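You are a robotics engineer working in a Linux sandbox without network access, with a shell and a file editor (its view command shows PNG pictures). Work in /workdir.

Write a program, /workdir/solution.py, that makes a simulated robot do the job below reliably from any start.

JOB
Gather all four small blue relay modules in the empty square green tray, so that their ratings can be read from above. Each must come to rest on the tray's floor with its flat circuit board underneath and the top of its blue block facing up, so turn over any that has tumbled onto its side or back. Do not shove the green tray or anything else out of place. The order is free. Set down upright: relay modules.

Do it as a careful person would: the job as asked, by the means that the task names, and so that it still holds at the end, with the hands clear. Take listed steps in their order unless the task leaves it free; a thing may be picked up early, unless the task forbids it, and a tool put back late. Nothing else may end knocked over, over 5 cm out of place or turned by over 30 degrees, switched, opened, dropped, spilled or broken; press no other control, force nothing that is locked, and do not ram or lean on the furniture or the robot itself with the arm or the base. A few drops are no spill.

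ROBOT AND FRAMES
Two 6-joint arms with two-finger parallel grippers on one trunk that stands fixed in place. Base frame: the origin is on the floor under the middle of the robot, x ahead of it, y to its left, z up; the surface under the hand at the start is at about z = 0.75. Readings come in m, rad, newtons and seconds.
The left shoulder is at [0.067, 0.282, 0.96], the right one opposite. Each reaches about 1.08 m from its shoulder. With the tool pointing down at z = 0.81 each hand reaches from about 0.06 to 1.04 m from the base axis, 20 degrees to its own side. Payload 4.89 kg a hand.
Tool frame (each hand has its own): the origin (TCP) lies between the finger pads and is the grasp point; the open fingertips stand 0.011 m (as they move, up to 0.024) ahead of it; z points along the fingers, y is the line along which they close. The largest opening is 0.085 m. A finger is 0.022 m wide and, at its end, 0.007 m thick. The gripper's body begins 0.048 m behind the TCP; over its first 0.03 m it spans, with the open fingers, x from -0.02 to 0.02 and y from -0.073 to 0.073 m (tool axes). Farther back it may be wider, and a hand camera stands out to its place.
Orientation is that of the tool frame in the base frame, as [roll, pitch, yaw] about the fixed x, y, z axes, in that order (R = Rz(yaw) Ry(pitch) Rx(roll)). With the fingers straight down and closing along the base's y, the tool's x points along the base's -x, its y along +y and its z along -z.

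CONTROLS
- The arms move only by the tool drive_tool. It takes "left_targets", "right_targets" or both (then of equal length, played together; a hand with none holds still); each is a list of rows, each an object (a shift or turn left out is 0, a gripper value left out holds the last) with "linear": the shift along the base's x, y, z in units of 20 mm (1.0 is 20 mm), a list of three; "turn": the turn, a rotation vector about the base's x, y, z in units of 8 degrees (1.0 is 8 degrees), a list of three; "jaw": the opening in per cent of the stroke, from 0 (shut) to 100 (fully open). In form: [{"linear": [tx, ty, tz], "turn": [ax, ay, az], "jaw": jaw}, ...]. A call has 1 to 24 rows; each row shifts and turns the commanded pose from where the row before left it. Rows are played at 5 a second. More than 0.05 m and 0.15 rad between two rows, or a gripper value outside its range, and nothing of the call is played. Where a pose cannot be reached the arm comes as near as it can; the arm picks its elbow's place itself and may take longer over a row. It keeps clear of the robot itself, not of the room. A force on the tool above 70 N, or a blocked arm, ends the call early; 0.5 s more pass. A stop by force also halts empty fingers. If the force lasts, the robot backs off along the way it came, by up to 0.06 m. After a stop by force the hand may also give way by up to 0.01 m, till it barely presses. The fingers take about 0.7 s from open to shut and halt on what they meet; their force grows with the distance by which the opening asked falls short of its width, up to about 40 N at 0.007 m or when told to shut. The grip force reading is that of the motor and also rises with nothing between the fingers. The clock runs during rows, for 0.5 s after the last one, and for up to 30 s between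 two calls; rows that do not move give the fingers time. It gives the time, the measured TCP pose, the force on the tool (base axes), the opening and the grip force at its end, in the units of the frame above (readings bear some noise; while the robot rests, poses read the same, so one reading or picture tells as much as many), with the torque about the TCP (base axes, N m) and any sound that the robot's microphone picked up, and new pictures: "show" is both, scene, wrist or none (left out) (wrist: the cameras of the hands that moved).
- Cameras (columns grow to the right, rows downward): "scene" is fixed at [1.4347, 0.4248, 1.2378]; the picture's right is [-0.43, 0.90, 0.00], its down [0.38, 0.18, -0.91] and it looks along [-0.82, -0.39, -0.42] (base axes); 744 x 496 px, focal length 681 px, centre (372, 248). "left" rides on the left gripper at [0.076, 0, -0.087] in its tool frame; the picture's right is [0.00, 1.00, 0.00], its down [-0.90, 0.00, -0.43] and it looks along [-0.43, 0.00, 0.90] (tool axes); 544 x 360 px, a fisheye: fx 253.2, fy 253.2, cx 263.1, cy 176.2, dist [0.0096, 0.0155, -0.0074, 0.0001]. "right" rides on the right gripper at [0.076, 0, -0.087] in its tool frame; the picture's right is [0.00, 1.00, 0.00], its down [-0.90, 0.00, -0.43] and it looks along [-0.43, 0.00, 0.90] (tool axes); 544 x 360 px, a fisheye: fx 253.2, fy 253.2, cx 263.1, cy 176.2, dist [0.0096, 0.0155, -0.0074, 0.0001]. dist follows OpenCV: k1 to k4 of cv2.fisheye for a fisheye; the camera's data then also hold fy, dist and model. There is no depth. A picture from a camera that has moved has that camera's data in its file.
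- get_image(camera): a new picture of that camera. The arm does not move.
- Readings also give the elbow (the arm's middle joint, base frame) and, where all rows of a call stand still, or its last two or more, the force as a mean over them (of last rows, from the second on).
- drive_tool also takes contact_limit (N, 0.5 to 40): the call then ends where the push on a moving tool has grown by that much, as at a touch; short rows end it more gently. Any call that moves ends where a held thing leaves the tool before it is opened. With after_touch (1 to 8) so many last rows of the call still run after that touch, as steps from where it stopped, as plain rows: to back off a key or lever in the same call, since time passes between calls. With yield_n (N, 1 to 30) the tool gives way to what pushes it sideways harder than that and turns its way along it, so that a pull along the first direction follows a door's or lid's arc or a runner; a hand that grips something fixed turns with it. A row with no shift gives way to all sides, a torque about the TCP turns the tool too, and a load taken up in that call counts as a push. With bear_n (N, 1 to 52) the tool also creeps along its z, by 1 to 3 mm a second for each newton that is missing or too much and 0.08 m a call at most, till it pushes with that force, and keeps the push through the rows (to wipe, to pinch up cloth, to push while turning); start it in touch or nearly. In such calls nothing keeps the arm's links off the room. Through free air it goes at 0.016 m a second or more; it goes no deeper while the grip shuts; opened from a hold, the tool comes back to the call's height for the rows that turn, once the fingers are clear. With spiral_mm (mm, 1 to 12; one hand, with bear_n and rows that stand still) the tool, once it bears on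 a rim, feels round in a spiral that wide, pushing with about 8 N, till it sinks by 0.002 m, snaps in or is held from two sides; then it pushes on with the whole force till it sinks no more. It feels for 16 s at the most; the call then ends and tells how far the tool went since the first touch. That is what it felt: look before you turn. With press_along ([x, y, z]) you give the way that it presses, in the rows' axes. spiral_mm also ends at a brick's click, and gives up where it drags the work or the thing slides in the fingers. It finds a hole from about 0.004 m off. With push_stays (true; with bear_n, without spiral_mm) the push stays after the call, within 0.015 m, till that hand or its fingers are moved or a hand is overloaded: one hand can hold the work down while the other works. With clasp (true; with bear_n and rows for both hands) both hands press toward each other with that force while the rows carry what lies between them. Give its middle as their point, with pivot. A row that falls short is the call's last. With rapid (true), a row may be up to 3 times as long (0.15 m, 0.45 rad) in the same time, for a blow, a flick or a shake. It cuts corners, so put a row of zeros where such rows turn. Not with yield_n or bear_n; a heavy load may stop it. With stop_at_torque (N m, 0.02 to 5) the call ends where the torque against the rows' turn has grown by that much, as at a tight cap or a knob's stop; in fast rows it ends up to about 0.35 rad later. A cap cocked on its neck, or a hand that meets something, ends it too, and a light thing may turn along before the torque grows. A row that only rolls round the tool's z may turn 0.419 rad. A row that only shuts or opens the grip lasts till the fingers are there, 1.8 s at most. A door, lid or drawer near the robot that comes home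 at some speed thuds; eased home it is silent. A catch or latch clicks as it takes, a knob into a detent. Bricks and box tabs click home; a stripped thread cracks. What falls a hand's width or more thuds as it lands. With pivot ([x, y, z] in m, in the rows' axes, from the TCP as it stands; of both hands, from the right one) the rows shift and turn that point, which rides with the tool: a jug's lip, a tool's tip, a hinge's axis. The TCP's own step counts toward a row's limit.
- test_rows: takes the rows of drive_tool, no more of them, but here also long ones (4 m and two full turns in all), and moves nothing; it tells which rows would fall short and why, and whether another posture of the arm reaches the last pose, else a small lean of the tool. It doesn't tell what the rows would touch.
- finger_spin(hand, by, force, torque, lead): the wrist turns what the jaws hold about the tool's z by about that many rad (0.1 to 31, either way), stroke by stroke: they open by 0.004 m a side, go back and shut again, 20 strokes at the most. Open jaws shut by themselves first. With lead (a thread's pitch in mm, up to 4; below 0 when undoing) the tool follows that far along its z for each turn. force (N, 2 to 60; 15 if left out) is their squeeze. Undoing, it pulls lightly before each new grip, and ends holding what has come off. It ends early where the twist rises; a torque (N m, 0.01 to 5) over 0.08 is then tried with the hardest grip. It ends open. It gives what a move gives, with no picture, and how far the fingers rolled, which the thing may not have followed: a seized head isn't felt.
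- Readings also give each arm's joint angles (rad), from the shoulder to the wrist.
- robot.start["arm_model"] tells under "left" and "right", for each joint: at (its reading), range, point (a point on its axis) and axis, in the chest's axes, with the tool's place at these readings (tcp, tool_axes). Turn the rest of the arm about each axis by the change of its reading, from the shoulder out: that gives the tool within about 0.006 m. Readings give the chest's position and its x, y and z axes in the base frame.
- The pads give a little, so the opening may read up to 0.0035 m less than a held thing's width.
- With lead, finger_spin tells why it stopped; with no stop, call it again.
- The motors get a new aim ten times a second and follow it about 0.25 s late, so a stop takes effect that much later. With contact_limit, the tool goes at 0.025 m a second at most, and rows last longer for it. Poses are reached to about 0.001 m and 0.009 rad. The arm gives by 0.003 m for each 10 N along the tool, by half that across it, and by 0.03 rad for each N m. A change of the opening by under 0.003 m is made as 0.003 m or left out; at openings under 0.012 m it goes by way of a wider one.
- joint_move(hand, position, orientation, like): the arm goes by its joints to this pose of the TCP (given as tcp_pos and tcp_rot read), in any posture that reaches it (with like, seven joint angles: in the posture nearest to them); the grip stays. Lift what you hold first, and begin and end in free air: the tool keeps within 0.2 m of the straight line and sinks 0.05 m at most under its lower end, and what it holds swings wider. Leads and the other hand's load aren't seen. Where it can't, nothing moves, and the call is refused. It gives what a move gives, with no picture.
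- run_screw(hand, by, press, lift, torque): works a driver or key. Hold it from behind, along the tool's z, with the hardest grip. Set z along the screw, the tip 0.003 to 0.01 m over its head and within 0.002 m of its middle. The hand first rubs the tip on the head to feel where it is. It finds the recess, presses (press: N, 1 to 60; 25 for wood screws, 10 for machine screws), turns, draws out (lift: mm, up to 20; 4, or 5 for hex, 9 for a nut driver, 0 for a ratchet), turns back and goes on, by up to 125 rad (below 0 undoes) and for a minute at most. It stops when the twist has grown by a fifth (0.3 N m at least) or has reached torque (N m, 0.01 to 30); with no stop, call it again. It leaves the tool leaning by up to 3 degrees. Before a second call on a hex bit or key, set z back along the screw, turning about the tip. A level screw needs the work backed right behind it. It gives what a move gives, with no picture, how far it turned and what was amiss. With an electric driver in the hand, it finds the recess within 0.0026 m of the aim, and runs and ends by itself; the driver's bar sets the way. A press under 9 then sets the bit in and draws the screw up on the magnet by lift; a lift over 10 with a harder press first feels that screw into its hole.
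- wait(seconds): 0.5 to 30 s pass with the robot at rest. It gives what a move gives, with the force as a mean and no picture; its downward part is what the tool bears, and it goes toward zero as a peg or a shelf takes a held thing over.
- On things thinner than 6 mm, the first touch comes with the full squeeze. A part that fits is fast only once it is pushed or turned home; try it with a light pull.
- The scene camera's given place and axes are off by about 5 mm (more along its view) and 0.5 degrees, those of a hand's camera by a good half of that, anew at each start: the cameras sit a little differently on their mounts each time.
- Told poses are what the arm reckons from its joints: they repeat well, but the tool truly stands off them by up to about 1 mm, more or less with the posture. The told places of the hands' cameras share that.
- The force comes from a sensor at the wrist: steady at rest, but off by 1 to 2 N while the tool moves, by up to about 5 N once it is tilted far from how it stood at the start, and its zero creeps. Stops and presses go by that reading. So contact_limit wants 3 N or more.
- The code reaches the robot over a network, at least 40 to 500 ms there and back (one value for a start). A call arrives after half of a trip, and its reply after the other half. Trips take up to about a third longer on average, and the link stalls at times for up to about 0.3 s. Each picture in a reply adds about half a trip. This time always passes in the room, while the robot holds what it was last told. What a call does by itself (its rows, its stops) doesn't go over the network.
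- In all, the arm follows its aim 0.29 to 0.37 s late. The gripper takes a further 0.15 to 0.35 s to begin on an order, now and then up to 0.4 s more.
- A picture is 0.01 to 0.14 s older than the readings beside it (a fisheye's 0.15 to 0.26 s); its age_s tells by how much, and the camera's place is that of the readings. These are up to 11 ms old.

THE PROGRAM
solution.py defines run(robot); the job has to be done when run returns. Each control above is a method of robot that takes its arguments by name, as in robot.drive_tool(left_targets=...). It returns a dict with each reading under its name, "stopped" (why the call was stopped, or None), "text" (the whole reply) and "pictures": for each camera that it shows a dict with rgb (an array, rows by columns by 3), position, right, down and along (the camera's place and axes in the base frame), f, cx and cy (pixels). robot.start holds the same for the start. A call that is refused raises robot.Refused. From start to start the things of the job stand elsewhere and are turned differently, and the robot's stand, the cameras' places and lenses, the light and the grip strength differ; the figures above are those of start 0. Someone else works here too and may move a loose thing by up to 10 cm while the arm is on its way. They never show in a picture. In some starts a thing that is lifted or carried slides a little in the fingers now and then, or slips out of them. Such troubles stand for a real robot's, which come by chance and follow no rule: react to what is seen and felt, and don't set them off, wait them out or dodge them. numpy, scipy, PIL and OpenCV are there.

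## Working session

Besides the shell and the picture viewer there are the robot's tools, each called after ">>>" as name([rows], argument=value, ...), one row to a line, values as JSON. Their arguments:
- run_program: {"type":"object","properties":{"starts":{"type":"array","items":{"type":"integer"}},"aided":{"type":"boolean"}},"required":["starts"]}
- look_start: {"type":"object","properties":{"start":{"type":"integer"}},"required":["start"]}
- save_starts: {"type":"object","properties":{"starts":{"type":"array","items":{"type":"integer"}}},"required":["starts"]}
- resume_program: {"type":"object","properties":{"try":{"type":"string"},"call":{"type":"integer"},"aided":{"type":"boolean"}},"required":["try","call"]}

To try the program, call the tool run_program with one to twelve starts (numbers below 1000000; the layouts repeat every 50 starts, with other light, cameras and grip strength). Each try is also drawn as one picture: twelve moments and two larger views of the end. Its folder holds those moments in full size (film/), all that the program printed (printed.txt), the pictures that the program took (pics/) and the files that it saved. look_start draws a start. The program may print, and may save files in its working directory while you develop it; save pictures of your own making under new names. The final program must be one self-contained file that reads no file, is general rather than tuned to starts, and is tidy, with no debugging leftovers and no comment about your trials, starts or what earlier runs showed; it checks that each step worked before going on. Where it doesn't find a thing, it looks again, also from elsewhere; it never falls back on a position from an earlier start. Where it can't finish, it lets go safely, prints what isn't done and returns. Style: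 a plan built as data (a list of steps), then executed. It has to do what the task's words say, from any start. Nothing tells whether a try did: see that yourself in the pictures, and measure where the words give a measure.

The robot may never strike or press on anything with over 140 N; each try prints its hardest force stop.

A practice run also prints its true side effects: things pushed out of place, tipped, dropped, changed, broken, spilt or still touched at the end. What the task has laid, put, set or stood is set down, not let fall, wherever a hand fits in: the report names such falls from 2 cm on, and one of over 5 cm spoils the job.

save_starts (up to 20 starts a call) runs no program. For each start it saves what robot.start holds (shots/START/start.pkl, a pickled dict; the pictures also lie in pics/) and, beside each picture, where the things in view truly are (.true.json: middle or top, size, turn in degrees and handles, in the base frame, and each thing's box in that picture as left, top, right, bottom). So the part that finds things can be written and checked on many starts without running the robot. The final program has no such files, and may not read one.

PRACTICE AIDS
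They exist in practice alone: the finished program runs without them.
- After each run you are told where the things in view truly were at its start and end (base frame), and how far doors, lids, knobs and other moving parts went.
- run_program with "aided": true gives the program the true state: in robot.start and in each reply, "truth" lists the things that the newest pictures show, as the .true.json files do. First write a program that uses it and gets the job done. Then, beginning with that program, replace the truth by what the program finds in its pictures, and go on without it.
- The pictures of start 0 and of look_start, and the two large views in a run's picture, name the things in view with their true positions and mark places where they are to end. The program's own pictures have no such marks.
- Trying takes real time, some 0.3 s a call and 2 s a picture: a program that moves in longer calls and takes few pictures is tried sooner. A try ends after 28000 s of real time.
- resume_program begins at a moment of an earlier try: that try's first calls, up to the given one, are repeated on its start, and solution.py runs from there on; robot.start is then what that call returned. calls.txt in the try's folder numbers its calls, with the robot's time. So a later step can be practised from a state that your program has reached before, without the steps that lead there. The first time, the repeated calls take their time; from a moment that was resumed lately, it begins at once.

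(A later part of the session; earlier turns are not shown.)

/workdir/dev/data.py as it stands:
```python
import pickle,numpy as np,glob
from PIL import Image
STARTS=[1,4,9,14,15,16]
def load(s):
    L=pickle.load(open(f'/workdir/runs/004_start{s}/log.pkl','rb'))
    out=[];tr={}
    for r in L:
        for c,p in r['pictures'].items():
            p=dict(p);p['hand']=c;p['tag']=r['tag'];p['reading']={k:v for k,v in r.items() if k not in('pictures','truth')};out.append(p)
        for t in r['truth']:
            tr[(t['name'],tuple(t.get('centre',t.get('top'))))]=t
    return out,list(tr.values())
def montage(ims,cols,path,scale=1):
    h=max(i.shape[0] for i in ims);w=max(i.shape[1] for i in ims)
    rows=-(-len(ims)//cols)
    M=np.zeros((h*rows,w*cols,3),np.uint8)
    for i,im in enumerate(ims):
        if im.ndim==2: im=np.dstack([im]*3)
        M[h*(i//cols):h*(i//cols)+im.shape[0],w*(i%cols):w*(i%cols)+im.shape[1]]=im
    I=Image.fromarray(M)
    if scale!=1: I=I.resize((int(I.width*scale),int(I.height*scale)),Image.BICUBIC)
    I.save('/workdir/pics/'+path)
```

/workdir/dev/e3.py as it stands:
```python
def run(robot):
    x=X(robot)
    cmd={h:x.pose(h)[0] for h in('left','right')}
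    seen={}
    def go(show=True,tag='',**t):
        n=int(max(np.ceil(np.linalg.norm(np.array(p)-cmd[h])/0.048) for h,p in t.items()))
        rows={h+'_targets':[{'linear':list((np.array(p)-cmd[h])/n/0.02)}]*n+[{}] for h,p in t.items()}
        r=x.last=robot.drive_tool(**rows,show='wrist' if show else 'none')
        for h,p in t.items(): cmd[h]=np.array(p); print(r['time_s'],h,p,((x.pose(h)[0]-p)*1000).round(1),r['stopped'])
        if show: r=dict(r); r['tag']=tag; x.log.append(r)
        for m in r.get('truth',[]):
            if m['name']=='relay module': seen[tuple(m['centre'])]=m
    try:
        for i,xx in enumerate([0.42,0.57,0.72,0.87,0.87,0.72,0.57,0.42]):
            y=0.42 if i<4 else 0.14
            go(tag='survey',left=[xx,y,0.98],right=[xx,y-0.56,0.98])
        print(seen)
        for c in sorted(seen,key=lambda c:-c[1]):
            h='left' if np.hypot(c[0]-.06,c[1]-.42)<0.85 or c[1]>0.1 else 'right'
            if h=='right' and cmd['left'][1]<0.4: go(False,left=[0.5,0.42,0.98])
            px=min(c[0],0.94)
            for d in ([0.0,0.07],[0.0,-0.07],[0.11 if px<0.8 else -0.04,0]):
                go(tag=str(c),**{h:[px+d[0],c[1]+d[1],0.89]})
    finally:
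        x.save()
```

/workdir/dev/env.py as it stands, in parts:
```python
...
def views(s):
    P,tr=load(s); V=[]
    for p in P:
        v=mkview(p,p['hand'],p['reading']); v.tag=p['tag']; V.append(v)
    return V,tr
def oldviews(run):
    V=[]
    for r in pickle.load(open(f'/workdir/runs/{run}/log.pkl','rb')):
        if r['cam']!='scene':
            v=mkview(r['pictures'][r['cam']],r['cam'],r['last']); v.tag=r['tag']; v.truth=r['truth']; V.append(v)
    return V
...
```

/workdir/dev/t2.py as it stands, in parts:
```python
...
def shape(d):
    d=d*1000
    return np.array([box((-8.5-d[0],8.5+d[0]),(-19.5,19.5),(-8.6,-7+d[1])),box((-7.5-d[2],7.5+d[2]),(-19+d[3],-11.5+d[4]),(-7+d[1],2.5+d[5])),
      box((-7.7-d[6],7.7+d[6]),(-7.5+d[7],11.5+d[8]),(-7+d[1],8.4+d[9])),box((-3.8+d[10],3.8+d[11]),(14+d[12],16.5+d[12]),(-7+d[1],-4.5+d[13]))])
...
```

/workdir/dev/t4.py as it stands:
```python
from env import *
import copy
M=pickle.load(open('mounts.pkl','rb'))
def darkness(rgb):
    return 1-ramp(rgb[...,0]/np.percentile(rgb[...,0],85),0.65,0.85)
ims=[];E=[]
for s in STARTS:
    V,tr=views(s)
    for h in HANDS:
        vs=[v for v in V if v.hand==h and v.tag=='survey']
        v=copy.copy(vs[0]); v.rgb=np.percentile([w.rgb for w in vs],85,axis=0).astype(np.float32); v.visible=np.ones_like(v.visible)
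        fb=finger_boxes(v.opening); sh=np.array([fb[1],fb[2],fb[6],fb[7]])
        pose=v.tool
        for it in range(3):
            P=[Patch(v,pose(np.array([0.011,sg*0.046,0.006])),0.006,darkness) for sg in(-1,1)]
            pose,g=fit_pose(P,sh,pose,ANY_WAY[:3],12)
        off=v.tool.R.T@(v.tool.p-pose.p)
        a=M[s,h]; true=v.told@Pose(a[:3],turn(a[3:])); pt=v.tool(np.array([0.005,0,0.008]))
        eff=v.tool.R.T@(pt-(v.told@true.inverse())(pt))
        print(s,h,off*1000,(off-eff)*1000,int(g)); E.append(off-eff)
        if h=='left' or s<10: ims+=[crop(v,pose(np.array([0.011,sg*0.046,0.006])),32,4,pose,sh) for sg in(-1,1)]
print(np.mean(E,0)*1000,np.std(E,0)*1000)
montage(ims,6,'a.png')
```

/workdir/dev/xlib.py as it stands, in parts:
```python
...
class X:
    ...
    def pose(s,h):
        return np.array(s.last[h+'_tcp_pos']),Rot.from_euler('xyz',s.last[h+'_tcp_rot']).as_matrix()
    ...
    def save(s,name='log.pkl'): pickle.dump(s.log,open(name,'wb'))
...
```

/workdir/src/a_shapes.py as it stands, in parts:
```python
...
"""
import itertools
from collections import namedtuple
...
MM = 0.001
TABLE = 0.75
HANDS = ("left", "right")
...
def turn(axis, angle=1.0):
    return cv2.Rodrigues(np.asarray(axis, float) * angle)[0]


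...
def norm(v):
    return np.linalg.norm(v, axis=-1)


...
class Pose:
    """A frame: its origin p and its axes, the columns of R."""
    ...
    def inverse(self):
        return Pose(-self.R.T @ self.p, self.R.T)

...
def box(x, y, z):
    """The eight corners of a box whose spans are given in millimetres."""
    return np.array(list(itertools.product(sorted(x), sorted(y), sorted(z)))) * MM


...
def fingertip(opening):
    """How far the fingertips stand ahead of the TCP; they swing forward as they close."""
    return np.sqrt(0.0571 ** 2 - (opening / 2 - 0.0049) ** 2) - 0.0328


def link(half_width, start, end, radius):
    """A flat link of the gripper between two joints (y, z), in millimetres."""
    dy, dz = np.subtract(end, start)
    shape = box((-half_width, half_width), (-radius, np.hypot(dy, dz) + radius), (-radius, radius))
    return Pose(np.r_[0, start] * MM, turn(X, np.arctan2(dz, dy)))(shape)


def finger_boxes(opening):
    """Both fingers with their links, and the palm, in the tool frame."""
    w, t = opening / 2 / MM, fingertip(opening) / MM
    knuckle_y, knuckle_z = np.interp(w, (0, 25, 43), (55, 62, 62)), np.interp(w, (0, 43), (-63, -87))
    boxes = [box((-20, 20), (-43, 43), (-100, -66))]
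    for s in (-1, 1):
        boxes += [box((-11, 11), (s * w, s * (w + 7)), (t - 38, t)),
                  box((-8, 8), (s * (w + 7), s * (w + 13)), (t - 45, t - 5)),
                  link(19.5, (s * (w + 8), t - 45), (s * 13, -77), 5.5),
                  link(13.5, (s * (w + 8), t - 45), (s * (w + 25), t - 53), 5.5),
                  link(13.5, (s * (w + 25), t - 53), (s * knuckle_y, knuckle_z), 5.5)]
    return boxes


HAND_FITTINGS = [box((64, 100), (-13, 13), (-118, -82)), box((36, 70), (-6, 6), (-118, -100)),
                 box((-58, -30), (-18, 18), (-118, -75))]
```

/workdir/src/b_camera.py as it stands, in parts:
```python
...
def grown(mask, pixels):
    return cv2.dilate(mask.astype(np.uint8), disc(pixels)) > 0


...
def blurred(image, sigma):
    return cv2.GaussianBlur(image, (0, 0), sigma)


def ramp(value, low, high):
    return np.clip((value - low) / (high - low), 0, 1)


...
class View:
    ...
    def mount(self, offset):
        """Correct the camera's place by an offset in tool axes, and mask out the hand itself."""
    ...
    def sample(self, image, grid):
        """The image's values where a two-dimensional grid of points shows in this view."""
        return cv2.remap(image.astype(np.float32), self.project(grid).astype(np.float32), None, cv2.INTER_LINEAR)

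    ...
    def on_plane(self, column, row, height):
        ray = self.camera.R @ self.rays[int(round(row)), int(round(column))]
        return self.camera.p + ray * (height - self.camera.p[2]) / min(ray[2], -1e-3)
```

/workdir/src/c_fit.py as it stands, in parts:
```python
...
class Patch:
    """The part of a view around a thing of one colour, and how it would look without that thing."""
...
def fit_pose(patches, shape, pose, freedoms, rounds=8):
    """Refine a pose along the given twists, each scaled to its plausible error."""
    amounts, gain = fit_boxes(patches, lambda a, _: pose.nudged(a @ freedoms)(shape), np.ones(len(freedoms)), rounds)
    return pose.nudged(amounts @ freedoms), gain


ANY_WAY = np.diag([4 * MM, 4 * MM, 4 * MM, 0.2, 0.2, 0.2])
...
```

View /workdir/pics/a.png

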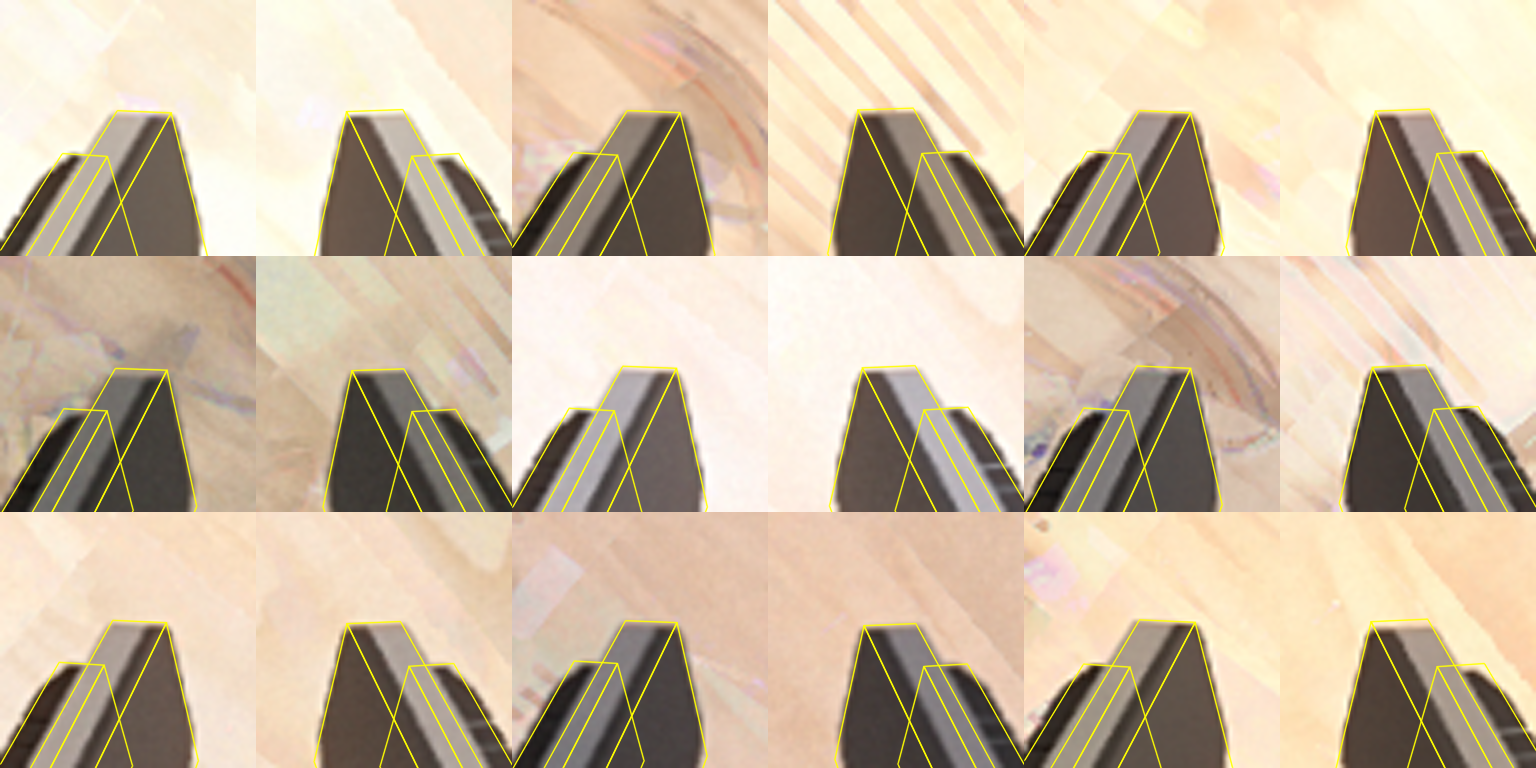

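```bash
cd /workdir; python3 - <<'E'
s=open('src/a_shapes.py').read()
i=s.index('def finger_boxes');j=s.index("HAND_FITTINGS")
s=s[:i]+'''def pad_boxes(opening):
    """The outermost part of both fingers, in the tool frame."""
    w, t = opening / 2 / MM, fingertip(opening) / MM
    return np.array([shape for s in (-1, 1) for shape in (
        box((-11, 11), (s * w, s * (w + 7)), (t - 38, t)),
        box((-8, 8), (s * (w + 7), s * (w + 13)), (t - 45, t - 5)))])


def finger_boxes(opening):
    """Both fingers with their links, and the palm, in the tool frame."""
    w, t = opening / 2 / MM, fingertip(opening) / MM
    knuckle_y, knuckle_z = np.interp(w, (0, 25, 43), (55, 62, 65)), np.interp(w, (0, 43), (-63, -87))
    boxes = [*pad_boxes(opening), box((-20, 20), (-40, 40), (-100, -64))]
    for s in (-1, 1):
        boxes += [link(19.5, (s * (w + 8), t - 45), (s * 13, -77), 5.5),
                  link(13.5, (s * (w + 8), t - 45), (s * (w + 25), t - 53), 5.5),
                  link(13.5, (s * (w + 25), t - 53), (s * knuckle_y, knuckle_z), 5.5)]
    return boxes


HAND_FITTINGS = [box((62, 94), (-13, 13), (-114, -80)), box((36, 70), (-6, 6), (-118, -98)),
                 box((-58, -30), (-18, 18), (-118, -75))]
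'''
s=s.replace("import itertools","import copy\nimport itertools")
open('src/a_shapes.py','w').write(s)
open('src/c_fit.py','a').write('''

def darkness(rgb):
    return 1 - ramp(rgb[..., 0] / np.percentile(rgb[..., 0], 85), 0.65, 0.85)


def mount_offset(views):
    """How far a hand's camera sits off its told place, from where its open fingers show."""
    view = copy.copy(views[0])
    view.rgb = np.percentile([v.rgb for v in views], 85, axis=0).astype(np.float32)
    view.visible = np.ones_like(view.visible)
    fingers = view.tool
    for _ in range(3):
        tips = fingers(np.array([[11, -46, 6], [11, 46, 6]]) * MM)
        patches = [Patch(view, tip, 7 * MM, darkness) for tip in tips]
        fingers, _ = fit_pose(patches, pad_boxes(view.opening), fingers, ANY_WAY[:3], rounds=12)
    offset = view.tool.R.T @ (view.tool.p - fingers.p)
    return offset if norm(offset) < 15 * MM else np.zeros(3)
''')
E
cat > src/d_stereo.py <<'E'


# ---------------------------------------------------------------------------- stereo height map

def plane_grid(low, high, cell, height):
    xs, ys = np.meshgrid(np.arange(low[0], high[0], cell), np.arange(low[1], high[1], cell))
    return np.dstack([xs, ys, np.full_like(xs, height)])


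class Plan:
    """A view redrawn as a plan of the table's plane, ready for stereo matching."""

    def __init__(self, view, cell):
        self.eye, self.cell = view.camera.p, cell
        self.height = self.eye[2] - TABLE
        ahead = view.on_plane(view.lens[2], view.lens[3], TABLE)[:2]
        self.corner = ahead - self.height
        grid = plane_grid(self.corner, ahead + self.height, cell, TABLE)
        self.valid = (view.sample(view.visible, grid) > 0.99).astype(np.float32)
        shade = np.log(view.sample(blurred(view.rgb, 0.6), grid) + 25) * self.valid[..., None]
        local_mean = blurred(shade, 2.0) / (blurred(self.valid, 2.0)[..., None] + 1e-6)
        self.detail = (shade - local_mean) * self.valid[..., None]
        self.floor = grid[..., :2]

    def warp_from(self, other, rise):
        """The other plan as it would show here if everything stood that far above the table."""
        mine, theirs = 1 - rise / self.height, 1 - rise / other.height
        scale = mine / theirs
        origin = other.eye[:2] + (self.eye[:2] + (self.corner - self.eye[:2]) * mine - other.eye[:2]) / theirs
        matrix = np.c_[scale * np.eye(2), (origin - other.corner) / self.cell]
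        return cv2.warpAffine(other.detail, matrix, self.valid.shape[::-1],
                              flags=cv2.INTER_LINEAR | cv2.WARP_INVERSE_MAP)

    def edge_points(self, others):
        """The points in space of this plan's edges, at the height where the other plans match best."""
        def window_sum(image):
            return cv2.GaussianBlur(cv2.transform(image, np.ones((1, 3))), (7, 7), 1.5)

        rises = np.arange(-0.012, min(0.2, min(p.height for p in [self, *others]) - 0.07), 1.5 * self.cell)
        strength = norm(self.detail)
        edges = (strength > 0.07) & ~grown(self.valid == 0, 2)
        energy = window_sum(self.detail ** 2)[edges]
        matches = np.empty((len(rises), len(others), int(edges.sum())), np.float32)
        for (i, rise), (j, other) in itertools.product(enumerate(rises), enumerate(others)):
            warped = self.warp_from(other, rise)
            matches[i, j] = 2 * window_sum(warped * self.detail)[edges] / (window_sum(warped ** 2)[edges] + energy)
        scores = np.sort(matches, axis=1)[:, -3:].mean(axis=1)
        rise, best = rises[scores.argmax(axis=0)], scores.max(axis=0)
        rival = np.where(np.abs(rises[:, None] - rise) > 6 * self.cell, scores, -1).max(axis=0)
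        sure = (best > 0.65) & (1 - rival > 1.5 * (1 - best) + 0.03)
        places = self.eye[:2] + (self.floor[edges] - self.eye[:2]) * (1 - rise / self.height)[:, None]
        return np.c_[places, TABLE + rise][sure]


def stereo_points(views, cell):
    """Points on the edges of things, each confirmed from two more views."""
    plans = [Plan(view, cell) for view in views]
    clouds = [plan.edge_points(sorted(plans, key=lambda p: norm(p.eye - plan.eye))[1:7]) for plan in plans]
    points = np.vstack(clouds)
    support = sum(np.isfinite(cKDTree(cloud).query(points, distance_upper_bound=2 * cell)[0]).astype(int)
                  for cloud in clouds)
    return points[support >= 3]
E
cd dev; cat >> env.py <<'E'
def cviews(s):
    V,tr=views(s)
    for h in HANDS:
        off=mount_offset([v for v in V if v.hand==h and v.tag=='survey'])
        for v in V:
            if v.hand==h: v.mount(off)
    return V,tr
def hmap(P,lo=(0.2,-0.6),hi=(1.25,0.6),cell=0.002):
    H=np.full((int((hi[0]-lo[0])/cell),int((hi[1]-lo[1])/cell)),-1.)
    ij=((P[:,:2]-lo)/cell).astype(int); ok=(ij>=0).all(1)&(ij<H.shape).all(1)
    np.maximum.at(H,tuple(ij[ok].T),P[ok,2]-TABLE)
    return hcol(H)
def hcol(H):
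    im=cv2.applyColorMap((np.sqrt(np.clip(H/0.18,0,1))*255).astype(np.uint8),cv2.COLORMAP_TURBO)[...,::-1].copy()
    im[H<0.004]=(190,190,190); im[H<-0.5]=255
    return im
E
cat > t5.py <<'E'
from env import *
V=[v for v in oldviews('002_start0') if v.hand=='left' and v.opening>0.08]
v=V[0];a=np.r_[0.004,-0.0001,0.0015,np.radians([-0.0126,-0.0745,0.7264])]; true=v.told@Pose(a[:3],turn(a[3:])); pt=v.tool(np.array([0.005,0,0.008]))
print(mount_offset(V)*1000,v.tool.R.T@(pt-(v.told@true.inverse())(pt))*1000)
ims=[]
for s in [1,14,15,16]:
    V,tr=cviews(s); t=time.time()
    P=stereo_points([v for v in V if v.tag=='survey'],0.002); print(time.time()-t,len(P)); ims.append(hmap(P))
montage(ims,2,'a.png',1.25)
E
python3 t5.py
```

```text
[0.387  3.7083 1.3344] [-0.5284  3.559   1.3878]
9.97786283493042 43872
9.3373863697052 46242
8.744999170303345 58023
10.040605783462524 49081
```

View /workdir/pics/a.png

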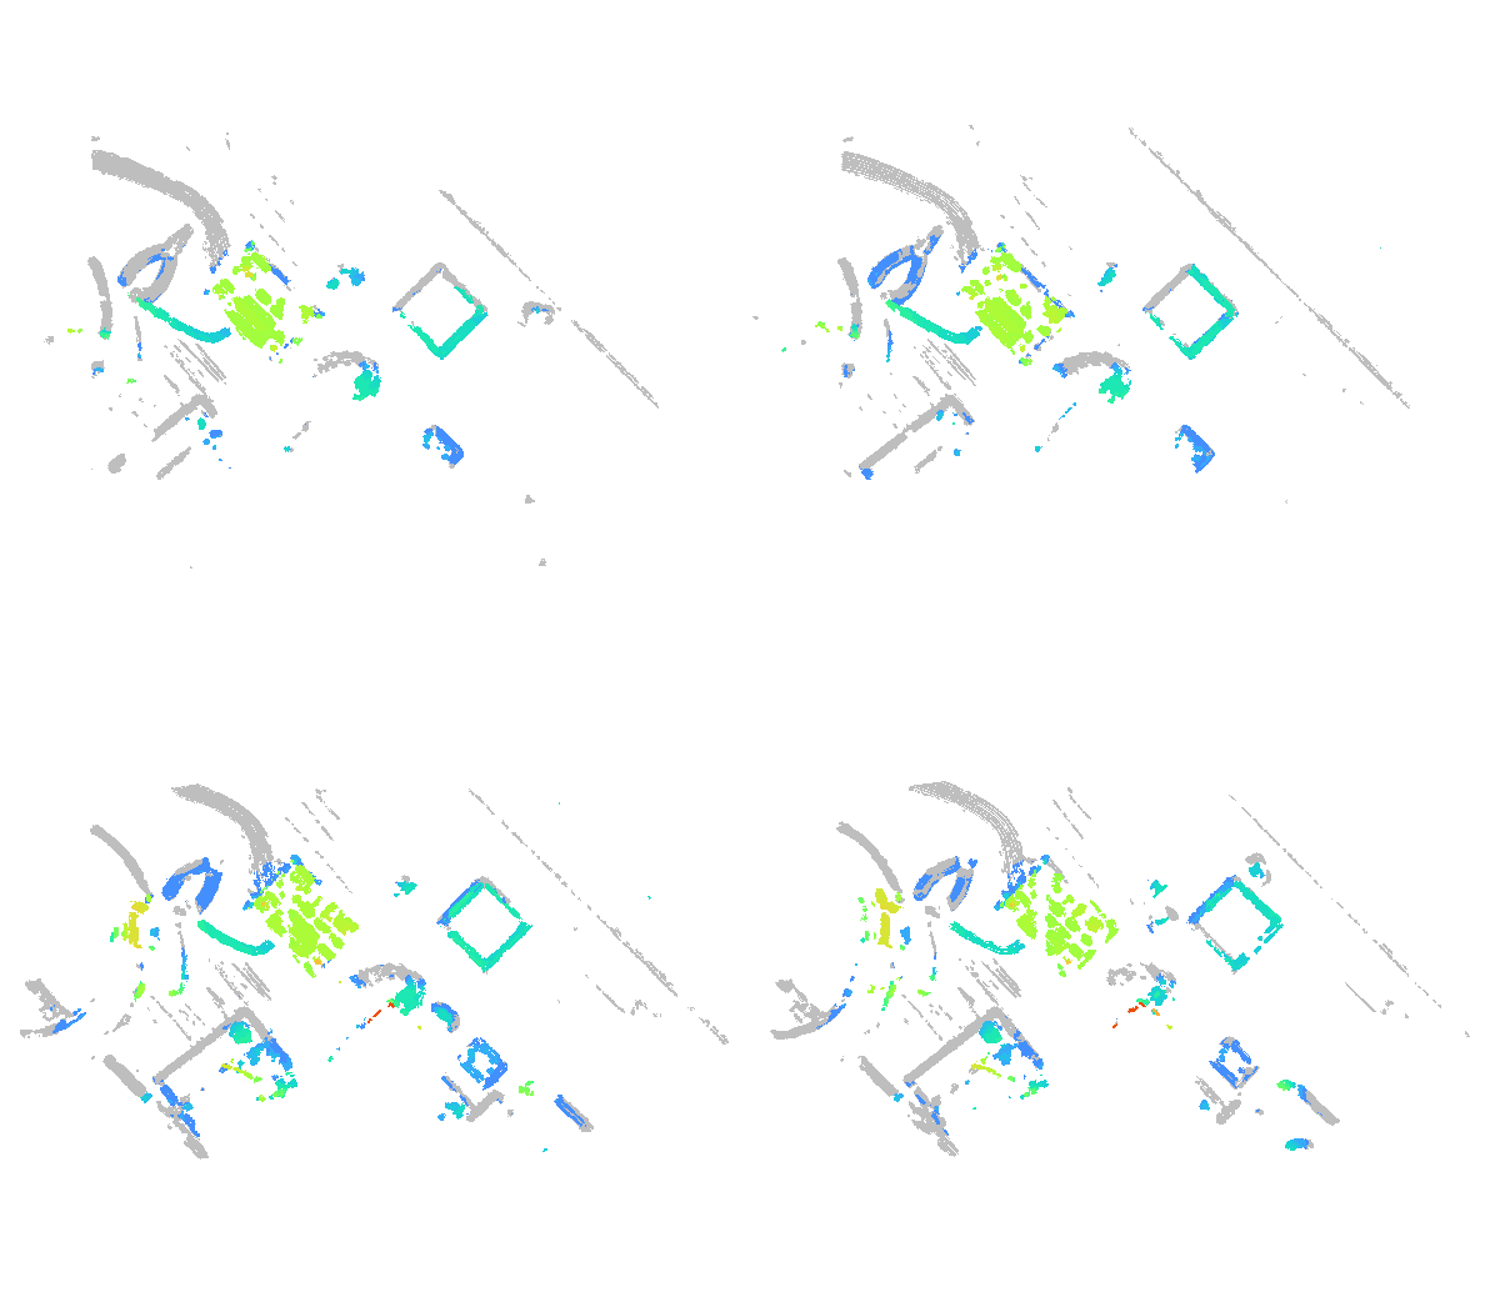

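```bash
cd /workdir/dev; python3 - <<'E'
from data import *
al={}
for s in STARTS:
    P,tr=load(s); T=np.array([t for t in tr if 'top' in t and t['name']=='pin tray'][0]['top']); T[2]=0
    for t in tr:
        if 'centre' in t and t['name']!='relay module' and 'wire' not in t['name']:
            al[t['name']]=(np.round(np.array(t['centre'])-T+[.665,.142,0],3).tolist(),t.get('size'),t.get('yaw'),t.get('foot_top_z',t.get('top_z')))
for k,v in al.items():
    if v[0][1]>-0.42 or 'box' in k: print(k,*v)
E
cd ..; python3 - <<'E'
s=open('dev/e3.py').read()
s=s.replace("""        for i,xx in enumerate([0.42,0.57,0.72,0.87,0.87,0.72,0.57,0.42]):
            y=0.42 if i<4 else 0.14
            go(tag='survey',left=[xx,y,0.98],right=[xx,y-0.56,0.98])
        print(seen)
""","""        xs=np.linspace(0.38,0.86,9)
        for i,xx in enumerate([*xs,*xs[::-1]]):
            y=(0.40 if i<9 else 0.13)+0.03*(-1)**i
            go(tag='survey',left=[xx,y,0.98],right=[xx,y-0.53,0.98])
""").replace("; print(r['time_s'],h,p,((x.pose(h)[0]-p)*1000).round(1),r['stopped'])","").replace("*n+[{}]","*n+[{},{}]")
open('dev/e4.py','w').write(s)
E
cat dev/xlib.py dev/e4.py > solution.py
```

```text
pulse dial [0.605, -0.165, 0.805] None None None
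fire button [0.629, -0.128, 0.797] None None None
fuse carrier [0.638, -0.212, 0.813] [0.017, 0.017, 0.032] -135.0 [0.797, 0.829]
auto switch [0.653, -0.103, 0.8] None None None
coil driver [0.655, -0.145, 0.781] [0.16, 0.11, 0.062] -135.0 [0.75, 0.812]
arm switch [0.677, -0.079, 0.8] None None None
pliers handle [0.608, -0.303, 0.755] None None None
driver power plug [0.727, -0.126, 0.817] [0.012, 0.012, 0.041] -135.0 [0.797, 0.838]
power lead [0.755, -0.048, 0.786] None None 0.856
long-nose pliers [0.576, -0.315, 0.755] [0.14, 0.04, 0.014] 139.0 [0.748, 0.762]
banana plug [0.786, 0.011, 0.77] [0.009, 0.009, 0.031] -135.0 [0.765, 0.775]
volts dial [0.822, 0.036, 0.805] None None None
bench power supply [0.877, -0.013, 0.812] [0.12, 0.125, 0.152] -135.0 [0.75, 0.875]
supply power switch [0.858, 0.064, 0.78] None None None
paper clip [0.792, -0.237, 0.75] [0.061, 0.008, 0.001] -135.0 [0.75, 0.751]
sensor circuit board [0.888, 0.138, 0.758] [0.06, 0.044, 0.015] -135.0 [0.75, 0.765]
front long box flap [1.051, -0.358, 0.889] None None None
soldering iron [0.997, 0.143, 0.79] [0.022, 0.188, 0.019] -135.0 [0.78, 0.8]
large steel ball [0.942, -0.399, 0.759] [0.018, 0.018, 0.018] -135.0 [0.75, 0.768]
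usb cable [0.661, -0.354, 0.782] None None 0.816
pin tray [0.665, 0.142, 0.76] [0.1, 0.1, 0.02] -135.0 [0.75, 0.77]
two-pin connector [0.642, -0.345, 0.752] [0.015, 0.015, 0.003] -136.0 [0.75, 0.753]
soldering iron cord [1.016, 0.293, 0.757] None None 0.79
relay tray [0.917, -0.271, 0.78] [0.214, 0.141, 0.059] -52.0 [0.75, 0.809]
cross-head screwdriver [1.047, -0.034, 0.764] [0.175, 0.03, 0.03] 67.0 [0.746, 0.783]
brass ball [0.934, 0.071, 0.759] [0.014, 0.014, 0.014] -135.0 [0.752, 0.766]
spare steel ball [0.955, 0.092, 0.759] [0.014, 0.014, 0.014] -135.0 [0.752, 0.766]
soldering station power switch [1.085, 0.271, 0.786] None None None
heat dial [1.07, 0.215, 0.834] None None None
soldering station heater switch [1.107, 0.254, 0.829] None None None
soldering iron rest [1.012, 0.128, 0.775] [0.06, 0.15, 0.051] -135.0 [0.75, 0.801]
ball tray [0.955, 0.071, 0.76] [0.066, 0.066, 0.02] -135.0 [0.75, 0.77]
soldering station [1.103, 0.206, 0.787] [0.11, 0.132, 0.075] -135.0 [0.75, 0.825]
small steel ball [0.976, 0.071, 0.757] [0.01, 0.01, 0.01] -135.0 [0.752, 0.762]
```

>>> run_program(starts=[51,58,64,65,53], aided=true)

```text
start 51: the program ran to its end; ended at 74 s after 31 calls; force stops 0; side effects: none; picture: runs/005_start51/film.png
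truly, at the start (base frame, m): relay module middle [0.877, -0.283, 0.762], turned -51.0 degrees; pin tray top [0.7, 0.106, 0.752], turned -135.0 degrees; relay module middle [0.64, -0.038, 0.758], turned 155.0 degrees; relay module middle [0.702, 0.264, 0.759], turned 167.0 degrees; relay module middle [0.661, -0.067, 0.759], turned 31.0 degrees; fuse carrier middle [0.673, -0.248, 0.813], turned -135.0 degrees; pulse dial middle [0.639, -0.201, 0.805], turned to -60.0 degrees (shut -120.0, open 120.0); fire button middle [0.663, -0.164, 0.797], slid to -0.0 (shut 0.0, open 0.002); pin tray middle [0.7, 0.106, 0.76], turned -135.0 degrees; driver power plug middle [0.762, -0.162, 0.817], turned -135.0 degrees; auto switch middle [0.688, -0.139, 0.8], turned to 8.0 degrees (shut 8.0, open -8.0); usb cable middle [0.696, -0.389, 0.782]; coil driver middle [0.689, -0.18, 0.781], turned -135.0 degrees; pliers handle middle [0.642, -0.339, 0.755], turned to 0.0 degrees (shut 0.0, open 30.0); arm switch middle [0.712, -0.115, 0.8], turned to 8.0 degrees (shut 8.0, open -8.0); long-nose pliers middle [0.61, -0.351, 0.755], turned 139.0 degrees
truly, at the end (base frame, m): relay module middle [0.877, -0.283, 0.762], turned -51.0 degrees; pin tray top [0.7, 0.106, 0.752], turned -135.0 degrees; relay module middle [0.64, -0.038, 0.758], turned 155.0 degrees; relay module middle [0.702, 0.264, 0.759], turned 167.0 degrees; relay module middle [0.661, -0.067, 0.759], turned 31.0 degrees; paper clip middle [0.826, -0.272, 0.75], turned -135.0 degrees; driver power plug middle [0.762, -0.162, 0.817], turned -135.0 degrees; sensor wire middle [0.768, -0.392, 0.773]; sensor wire middle [0.764, -0.394, 0.773]; relay tray middle [0.952, -0.307, 0.78], turned -52.0 degrees; fuse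 carrier middle [0.673, -0.248, 0.813], turned -135.0 degrees; usb cable middle [0.696, -0.389, 0.782]; coil driver middle [0.689, -0.18, 0.781], turned -135.0 degrees; power lead middle [0.784, -0.093, 0.788]; auto switch middle [0.688, -0.139, 0.8], turned to 8.0 degrees (shut 8.0, open -8.0); bright copper coil middle [0.757, -0.469, 0.789], turned -11.0 degrees
truly, parts that move: pulse dial turns from -120 (shut) to 120 (open) degrees: -60 at the start, -60 to -60 on the way, -60 at the end; fire button slides from 0 (shut) to 2 (open) mm: -0 at the start, -0 to -0 on the way, -0 at the end; auto switch turns from 8 (shut) to -8 (open) degrees: 8 at the start, 8 to 8 on the way, 8 at the end; pliers handle turns from 0 (shut) to 30 (open) degrees: 0 at the start, 0 to 0 on the way, 0 at the end; arm switch turns from 8 (shut) to -8 (open) degrees: 8 at the start, 8 to 8 on the way, 8 at the end; volts dial turns from -120 (shut) to 120 (open) degrees: 0 at the start, 0 to 0 on the way, 0 at the end; supply power switch turns from 8 (shut) to -8 (open) degrees: 8 at the start, 8 to 8 on the way, 8 at the end; front long box flap turns from 0 (shut) to 190 (open) degrees: 229 at the start, 229 to 229 on the way, 229 at the end

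start 58: the program ran to its end; ended at 82 s after 31 calls; force stops 0; side effects: none; picture: runs/005_start58/film.png
truly, at the start (base frame, m): relay module middle [0.77, -0.248, 0.762], turned -51.0 degrees; pin tray top [0.594, 0.141, 0.752], turned -135.0 degrees; relay module middle [0.536, 0.011, 0.758], turned -139.0 degrees; relay module middle [0.631, 0.326, 0.759], turned -137.0 degrees; relay module middle [0.372, -0.105, 0.759], turned -180.0 degrees; steel ball middle [0.443, -0.614, 0.798], turned -135.0 degrees; taped coil middle [0.446, -0.59, 0.789], turned -98.0 degrees; sensor wire middle [0.511, -0.611, 0.792]; sensor wire middle [0.51, -0.624, 0.791]; speckled track curve middle [0.483, -0.724, 0.787], turned -135.0 degrees; jumper wire middle [0.586, -0.605, 0.796]; jumper wire middle [0.598, -0.622, 0.799]; jumper wire middle [0.601, -0.61, 0.791]; charcoal track curve middle [0.525, -0.471, 0.783], turned -135.0 degrees; controller board middle [0.568, -0.583, 0.757], turned 5.0 degrees; usb plug middle [0.563, -0.53, 0.759], turned 5.0 degrees
truly, at the end (base frame, m): relay module middle [0.77, -0.248, 0.762], turned -51.0 degrees; pin tray top [0.594, 0.141, 0.752], turned -135.0 degrees; relay module middle [0.536, 0.011, 0.758], turned -139.0 degrees; relay module middle [0.631, 0.326, 0.759], turned -137.0 degrees; relay module middle [0.372, -0.105, 0.759], turned -180.0 degrees; relay tray middle [0.846, -0.272, 0.78], turned -52.0 degrees; front long box flap middle [0.98, -0.358, 0.889], turned to 229.0 degrees (shut 0.0, open 190.0); large steel ball middle [0.871, -0.399, 0.759], turned -135.0 degrees; paper clip middle [0.72, -0.237, 0.75], turned -135.0 degrees; cross-head screwdriver middle [0.976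, -0.034, 0.764], turned 67.0 degrees; bench power supply middle [0.805, -0.013, 0.812], turned -135.0 degrees; driver power plug middle [0.655, -0.127, 0.817], turned -135.0 degrees; sensor wire middle [0.662, -0.357, 0.773]; sensor wire middle [0.658, -0.359, 0.773]; power lead middle [0.678, -0.058, 0.788]; power lead middle [0.684, -0.049, 0.786]
truly, parts that move: pulse dial turns from -120 (shut) to 120 (open) degrees: -60 at the start, -60 to -60 on the way, -60 at the end; fire button slides from 0 (shut) to 2 (open) mm: -0 at the start, -0 to -0 on the way, -0 at the end; auto switch turns from 8 (shut) to -8 (open) degrees: 8 at the start, 8 to 8 on the way, 8 at the end; arm switch turns from 8 (shut) to -8 (open) degrees: 8 at the start, 8 to 8 on the way, 8 at the end; pliers handle turns from 0 (shut) to 30 (open) degrees: 0 at the start, 0 to 0 on the way, 0 at the end; volts dial turns from -120 (shut) to 120 (open) degrees: 0 at the start, 0 to 0 on the way, 0 at the end; front long box flap turns from 0 (shut) to 190 (open) degrees: 229 at the start, 229 to 229 on the way, 229 at the end; supply power switch turns from 8 (shut) to -8 (open) degrees: 8 at the start, 8 to 8 on the way, 8 at the end

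start 64: the program ran to its end; ended at 68 s after 31 calls; force stops 0; side effects: none; picture: runs/005_start64/film.png
truly, at the start (base frame, m): relay module middle [0.877, -0.283, 0.762], turned -51.0 degrees; pin tray top [0.7, 0.106, 0.752], turned -135.0 degrees; relay module middle [0.642, -0.025, 0.758], turned -139.0 degrees; relay module middle [1.045, 0.324, 0.759], turned -101.0 degrees; relay module middle [0.381, -0.097, 0.759], turned -63.0 degrees; fuse carrier middle [0.673, -0.248, 0.813], turned -135.0 degrees; usb cable middle [0.696, -0.389, 0.782]; pulse dial middle [0.639, -0.201, 0.805], turned to -60.0 degrees (shut -120.0, open 120.0); pliers handle middle [0.642, -0.339, 0.755], turned to 0.0 degrees (shut 0.0, open 30.0); sensor wire middle [0.764, -0.394, 0.773]; driver power plug middle [0.762, -0.162, 0.817], turned -135.0 degrees; sensor wire middle [0.768, -0.392, 0.773]; long-nose pliers middle [0.61, -0.351, 0.755], turned 139.0 degrees; two-pin connector middle [0.677, -0.381, 0.752], turned -136.0 degrees; fire button middle [0.663, -0.164, 0.797], slid to -0.0 (shut 0.0, open 0.002); coil lead middle [0.751, -0.509, 0.818]
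truly, at the end (base frame, m): relay module middle [0.877, -0.283, 0.762], turned -51.0 degrees; relay module middle [0.642, -0.025, 0.758], turned -139.0 degrees; relay module middle [1.045, 0.324, 0.759], turned -101.0 degrees; relay module middle [0.381, -0.097, 0.759], turned -63.0 degrees; paper clip middle [0.826, -0.272, 0.75], turned -135.0 degrees; driver power plug middle [0.762, -0.162, 0.817], turned -135.0 degrees; sensor wire middle [0.768, -0.392, 0.773]; sensor wire middle [0.764, -0.394, 0.773]; relay tray middle [0.952, -0.307, 0.78], turned -52.0 degrees; fuse carrier middle [0.673, -0.248, 0.813], turned -135.0 degrees; usb cable middle [0.696, -0.389, 0.782]; coil driver middle [0.689, -0.18, 0.781], turned -135.0 degrees; power lead middle [0.784, -0.093, 0.788]; auto switch middle [0.688, -0.139, 0.8], turned to 8.0 degrees (shut 8.0, open -8.0); arm switch middle [0.712, -0.115, 0.8], turned to 8.0 degrees (shut 8.0, open -8.0); bright copper coil middle [0.757, -0.469, 0.789], turned -11.0 degrees
truly, parts that move: pulse dial turns from -120 (shut) to 120 (open) degrees: -60 at the start, -60 to -60 on the way, -60 at the end; pliers handle turns from 0 (shut) to 30 (open) degrees: 0 at the start, 0 to 0 on the way, 0 at the end; fire button slides from 0 (shut) to 2 (open) mm: -0 at the start, -0 to -0 on the way, -0 at the end; auto switch turns from 8 (shut) to -8 (open) degrees: 8 at the start, 8 to 8 on the way, 8 at the end; arm switch turns from 8 (shut) to -8 (open) degrees: 8 at the start, 8 to 8 on the way, 8 at the end; volts dial turns from -120 (shut) to 120 (open) degrees: 0 at the start, 0 to 0 on the way, 0 at the end; supply power switch turns from 8 (shut) to -8 (open) degrees: 8 at the start, 8 to 8 on the way, 8 at the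 end; heat dial turns from -120 (shut) to 120 (open) degrees: -60 at the start, -60 to -60 on the way, -60 at the end

start 65: the program ran to its end; ended at 71 s after 31 calls; force stops 0; side effects: none; picture: runs/005_start65/film.png
truly, at the start (base frame, m): relay module middle [0.806, -0.212, 0.762], turned -51.0 degrees; pin tray top [0.629, 0.177, 0.752], turned -135.0 degrees; relay module middle [0.571, 0.046, 0.758], turned -139.0 degrees; relay module middle [0.779, 0.114, 0.759], turned -38.0 degrees; relay module middle [0.309, -0.025, 0.759], turned -18.0 degrees; fuse carrier middle [0.602, -0.177, 0.813], turned -135.0 degrees; usb cable middle [0.625, -0.319, 0.782]; pin tray middle [0.629, 0.177, 0.76], turned -135.0 degrees; sensor wire middle [0.697, -0.321, 0.773]; sensor wire middle [0.694, -0.323, 0.773]; coil lead middle [0.68, -0.438, 0.818]; driver power plug middle [0.691, -0.091, 0.817], turned -135.0 degrees; pulse dial middle [0.569, -0.13, 0.805], turned to -60.0 degrees (shut -120.0, open 120.0); bright copper coil middle [0.686, -0.399, 0.789], turned -11.0 degrees; volts dial middle [0.786, 0.071, 0.805], turned to 0.0 degrees (shut -120.0, open 120.0); two-pin connector middle [0.606, -0.31, 0.752], turned -136.0 degrees
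truly, at the end (base frame, m): relay module middle [0.806, -0.212, 0.762], turned -51.0 degrees; relay module middle [0.571, 0.046, 0.758], turned -139.0 degrees; relay module middle [0.779, 0.114, 0.759], turned -38.0 degrees; relay module middle [0.309, -0.025, 0.759], turned -18.0 degrees; paper clip middle [0.756, -0.202, 0.75], turned -135.0 degrees; driver power plug middle [0.691, -0.091, 0.817], turned -135.0 degrees; sensor wire middle [0.697, -0.321, 0.773]; sensor wire middle [0.694, -0.323, 0.773]; relay tray middle [0.881, -0.236, 0.78], turned -52.0 degrees; fuse carrier middle [0.602, -0.177, 0.813], turned -135.0 degrees; usb cable middle [0.625, -0.319, 0.782]; coil driver middle [0.619, -0.109, 0.781], turned -135.0 degrees; power lead middle [0.713, -0.022, 0.788]; auto switch middle [0.617, -0.068, 0.8], turned to 8.0 degrees (shut 8.0, open -8.0); arm switch middle [0.641, -0.044, 0.8], turned to 8.0 degrees (shut 8.0, open -8.0); bright copper coil middle [0.686, -0.399, 0.789], turned -11.0 degrees
truly, parts that move: pulse dial turns from -120 (shut) to 120 (open) degrees: -60 at the start, -60 to -60 on the way, -60 at the end; volts dial turns from -120 (shut) to 120 (open) degrees: 0 at the start, 0 to 0 on the way, 0 at the end; fire button slides from 0 (shut) to 2 (open) mm: -0 at the start, -0 to -0 on the way, -0 at the end; auto switch turns from 8 (shut) to -8 (open) degrees: 8 at the start, 8 to 8 on the way, 8 at the end; arm switch turns from 8 (shut) to -8 (open) degrees: 8 at the start, 8 to 8 on the way, 8 at the end; pliers handle turns from 0 (shut) to 30 (open) degrees: 0 at the start, 0 to 0 on the way, 0 at the end; supply power switch turns from 8 (shut) to -8 (open) degrees: 8 at the start, 8 to 8 on the way, 8 at the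 end; front long box flap turns from 0 (shut) to 190 (open) degrees: 229 at the start, 229 to 229 on the way, 229 at the end

start 53: the program ran to its end; ended at 62 s after 31 calls; force stops 0; side effects: none; picture: runs/005_start53/film.png
truly, at the start (base frame, m): relay module middle [0.841, -0.248, 0.762], turned -51.0 degrees; pin tray top [0.665, 0.141, 0.752], turned -135.0 degrees; relay module middle [0.606, 0.011, 0.758], turned -139.0 degrees; relay module middle [0.767, 0.35, 0.759], turned -164.0 degrees; relay module middle [0.396, 0.055, 0.759], turned 135.0 degrees; fuse carrier middle [0.637, -0.213, 0.813], turned -135.0 degrees; pulse dial middle [0.604, -0.165, 0.805], turned to -60.0 degrees (shut -120.0, open 120.0); fire button middle [0.628, -0.129, 0.797], slid to -0.0 (shut 0.0, open 0.002); auto switch middle [0.652, -0.104, 0.8], turned to 8.0 degrees (shut 8.0, open -8.0); driver power plug middle [0.726, -0.127, 0.817], turned -135.0 degrees; coil driver middle [0.654, -0.145, 0.781], turned -135.0 degrees; arm switch middle [0.677, -0.08, 0.8], turned to 8.0 degrees (shut 8.0, open -8.0); pliers handle middle [0.607, -0.303, 0.755], turned to 0.0 degrees (shut 0.0, open 30.0); power lead middle [0.748, -0.058, 0.788]; long-nose pliers middle [0.575, -0.315, 0.755], turned 139.0 degrees; usb cable middle [0.661, -0.354, 0.782]
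truly, at the end (base frame, m): relay module middle [0.841, -0.248, 0.762], turned -51.0 degrees; pin tray top [0.665, 0.141, 0.752], turned -135.0 degrees; relay module middle [0.606, 0.011, 0.758], turned -139.0 degrees; relay module middle [0.767, 0.35, 0.759], turned -164.0 degrees; relay module middle [0.396, 0.055, 0.759], turned 135.0 degrees; paper clip middle [0.791, -0.237, 0.75], turned -135.0 degrees; driver power plug middle [0.726, -0.127, 0.817], turned -135.0 degrees; sensor wire middle [0.732, -0.357, 0.773]; sensor wire middle [0.729, -0.359, 0.773]; relay tray middle [0.917, -0.272, 0.78], turned -52.0 degrees; fuse carrier middle [0.637, -0.213, 0.813], turned -135.0 degrees; usb cable middle [0.661, -0.354, 0.782]; coil driver middle [0.654, -0.145, 0.781], turned -135.0 degrees; power lead middle [0.748, -0.058, 0.788]; auto switch middle [0.652, -0.104, 0.8], turned to 8.0 degrees (shut 8.0, open -8.0); bright copper coil middle [0.722, -0.434, 0.789], turned -11.0 degrees
truly, parts that move: pulse dial turns from -120 (shut) to 120 (open) degrees: -60 at the start, -60 to -60 on the way, -60 at the end; fire button slides from 0 (shut) to 2 (open) mm: -0 at the start, -0 to -0 on the way, -0 at the end; auto switch turns from 8 (shut) to -8 (open) degrees: 8 at the start, 8 to 8 on the way, 8 at the end; arm switch turns from 8 (shut) to -8 (open) degrees: 8 at the start, 8 to 8 on the way, 8 at the end; pliers handle turns from 0 (shut) to 30 (open) degrees: 0 at the start, 0 to 0 on the way, 0 at the end; volts dial turns from -120 (shut) to 120 (open) degrees: 0 at the start, 0 to 0 on the way, 0 at the end; supply power switch turns from 8 (shut) to -8 (open) degrees: 8 at the start, 8 to 8 on the way, 8 at the end; front long box flap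 turns from 0 (shut) to 190 (open) degrees: 229 at the start, 229 to 229 on the way, 229 at the end
```

```bash
cd /workdir; python3 - <<'E'
s=open('src/d_stereo.py').read()
i=s.index('class Plan')
s=s[:i]+'''class TopView:
    """A view redrawn on the table's plane, ready for stereo matching."""

    CELL = 1.5 * MM

    def __init__(self, view):
        self.eye = view.camera.p
        self.height = self.eye[2] - TABLE
        ahead = view.on_plane(view.lens[2], view.lens[3], TABLE)[:2]
        self.corner = ahead - (0.8 * self.height, self.height)
        grid = plane_grid(self.corner, ahead + (1.2 * self.height, self.height), self.CELL, TABLE)
        self.places = grid[..., :2]
        valid = (view.sample(view.visible, grid) > 0.99).astype(np.float32)
        shade = np.log(view.sample(blurred(view.rgb, 0.6), grid) + 25) * valid[..., None]
        local_mean = blurred(shade, 2.5) / (blurred(valid, 2.5)[..., None] + 1e-6)
        self.detail = (shade - local_mean) * valid[..., None]
        levels = np.clip((blurred(shade, 0.6) - 3.2) * 100, 0, 255).astype(np.uint8)
        self.edges = (cv2.Canny(levels, 12, 24, L2gradient=True) > 0) & ~grown(valid == 0, 3)

    def warp_from(self, other, rise):
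        """The other top view as it would show here if everything stood that far above the table."""
        mine, theirs = 1 - rise / self.height, 1 - rise / other.height
        origin = other.eye[:2] + (self.eye[:2] + (self.corner - self.eye[:2]) * mine - other.eye[:2]) / theirs
        matrix = np.c_[mine / theirs * np.eye(2), (origin - other.corner) / self.CELL]
        return cv2.warpAffine(other.detail, matrix, self.edges.shape[::-1],
                              flags=cv2.INTER_LINEAR | cv2.WARP_INVERSE_MAP)

    def edge_points(self, others):
        """This view's edges as points in space, at the height where the other views match them best."""
        def window_sum(image):
            return cv2.GaussianBlur(cv2.transform(image, np.ones((1, 3))), (9, 9), 2.0)[self.edges]

        rises = self.height * (1 - 1 / np.arange(0.92, 3.2, 0.02))
        energy = window_sum(self.detail ** 2)
        matches = np.empty((len(rises), len(others), len(energy)), np.float32)
        for (i, rise), (j, other) in itertools.product(enumerate(rises), enumerate(others)):
            warped = self.warp_from(other, rise)
            matches[i, j] = 2 * window_sum(warped * self.detail) / (window_sum(warped ** 2) + energy)
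        scores = np.sort(matches, axis=1)[:, -2:].mean(axis=1)
        peak, best = scores.argmax(axis=0), scores.max(axis=0)
        away = np.abs(np.arange(len(rises))[:, None] - peak)
        rival = np.where(away > 5, scores, -1).max(axis=0)
        weights = np.exp(20 * (scores - best)) * (away <= 2)
        rise = rises @ weights / weights.sum(axis=0)
        sure = (best > 0.7) & (1 - rival > 1.4 * (1 - best) + 0.02) & (peak > 0)
        places = self.eye[:2] + (self.places[self.edges] - self.eye[:2]) * (1 - rise / self.height)[:, None]
        return np.c_[places, TABLE + rise][sure]


def stereo_points(views):
    """Points on the edges of things, each found from two views or more."""
    tops = [TopView(view) for view in views]
    clouds = [top.edge_points(sorted(tops, key=lambda other: norm(other.eye - top.eye))[1:5]) for top in tops]
    points = np.vstack(clouds)
    support = sum(np.isfinite(cKDTree(cloud).query(points, distance_upper_bound=3 * MM)[0]).astype(int)
                  for cloud in clouds)
    points = points[support >= 2]
    return points[cKDTree(points).query_ball_point(points, 6 * MM, return_length=True) >= 10]
'''
open('src/d_stereo.py','w').write(s)
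s=open('src/c_fit.py').read()
s=s.replace("""    fingers = view.tool
""","""    pads = pad_boxes(view.opening) + 1 * MM * -X  # their rounded edge shows a little short
    fingers = view.tool
""").replace("fit_pose(patches, pad_boxes(view.opening), fingers","fit_pose(patches, pads, fingers").replace("+ 1 * MM * -X","- MM * X")
open('src/c_fit.py','w').write(s)
E
cd dev; sed -i "s#runs/004_start{s}#runs/00{4 if s<50 else 5}_start{s}#; s/^STARTS=.*/STARTS=[1,4,9,14,15,16]; DENSE=[51,58,64,65,53]/" data.py; cat > t5.py <<'E'
from env import *
ims=[]
for s in DENSE:
    V,tr=cviews(s); t=time.time()
    P=stereo_points([v for v in V if v.tag=='survey']); print(time.time()-t,len(P)); ims.append(hmap(P)); np.save(f'cloud{s}.npy',P)
montage(ims[:4],2,'a.png',1.25)
E
python3 t5.py
```

```text
34.31675100326538 198470
33.88601207733154 229242
32.80036997795105 181763
33.308815240859985 236814
35.557578563690186 232778
```

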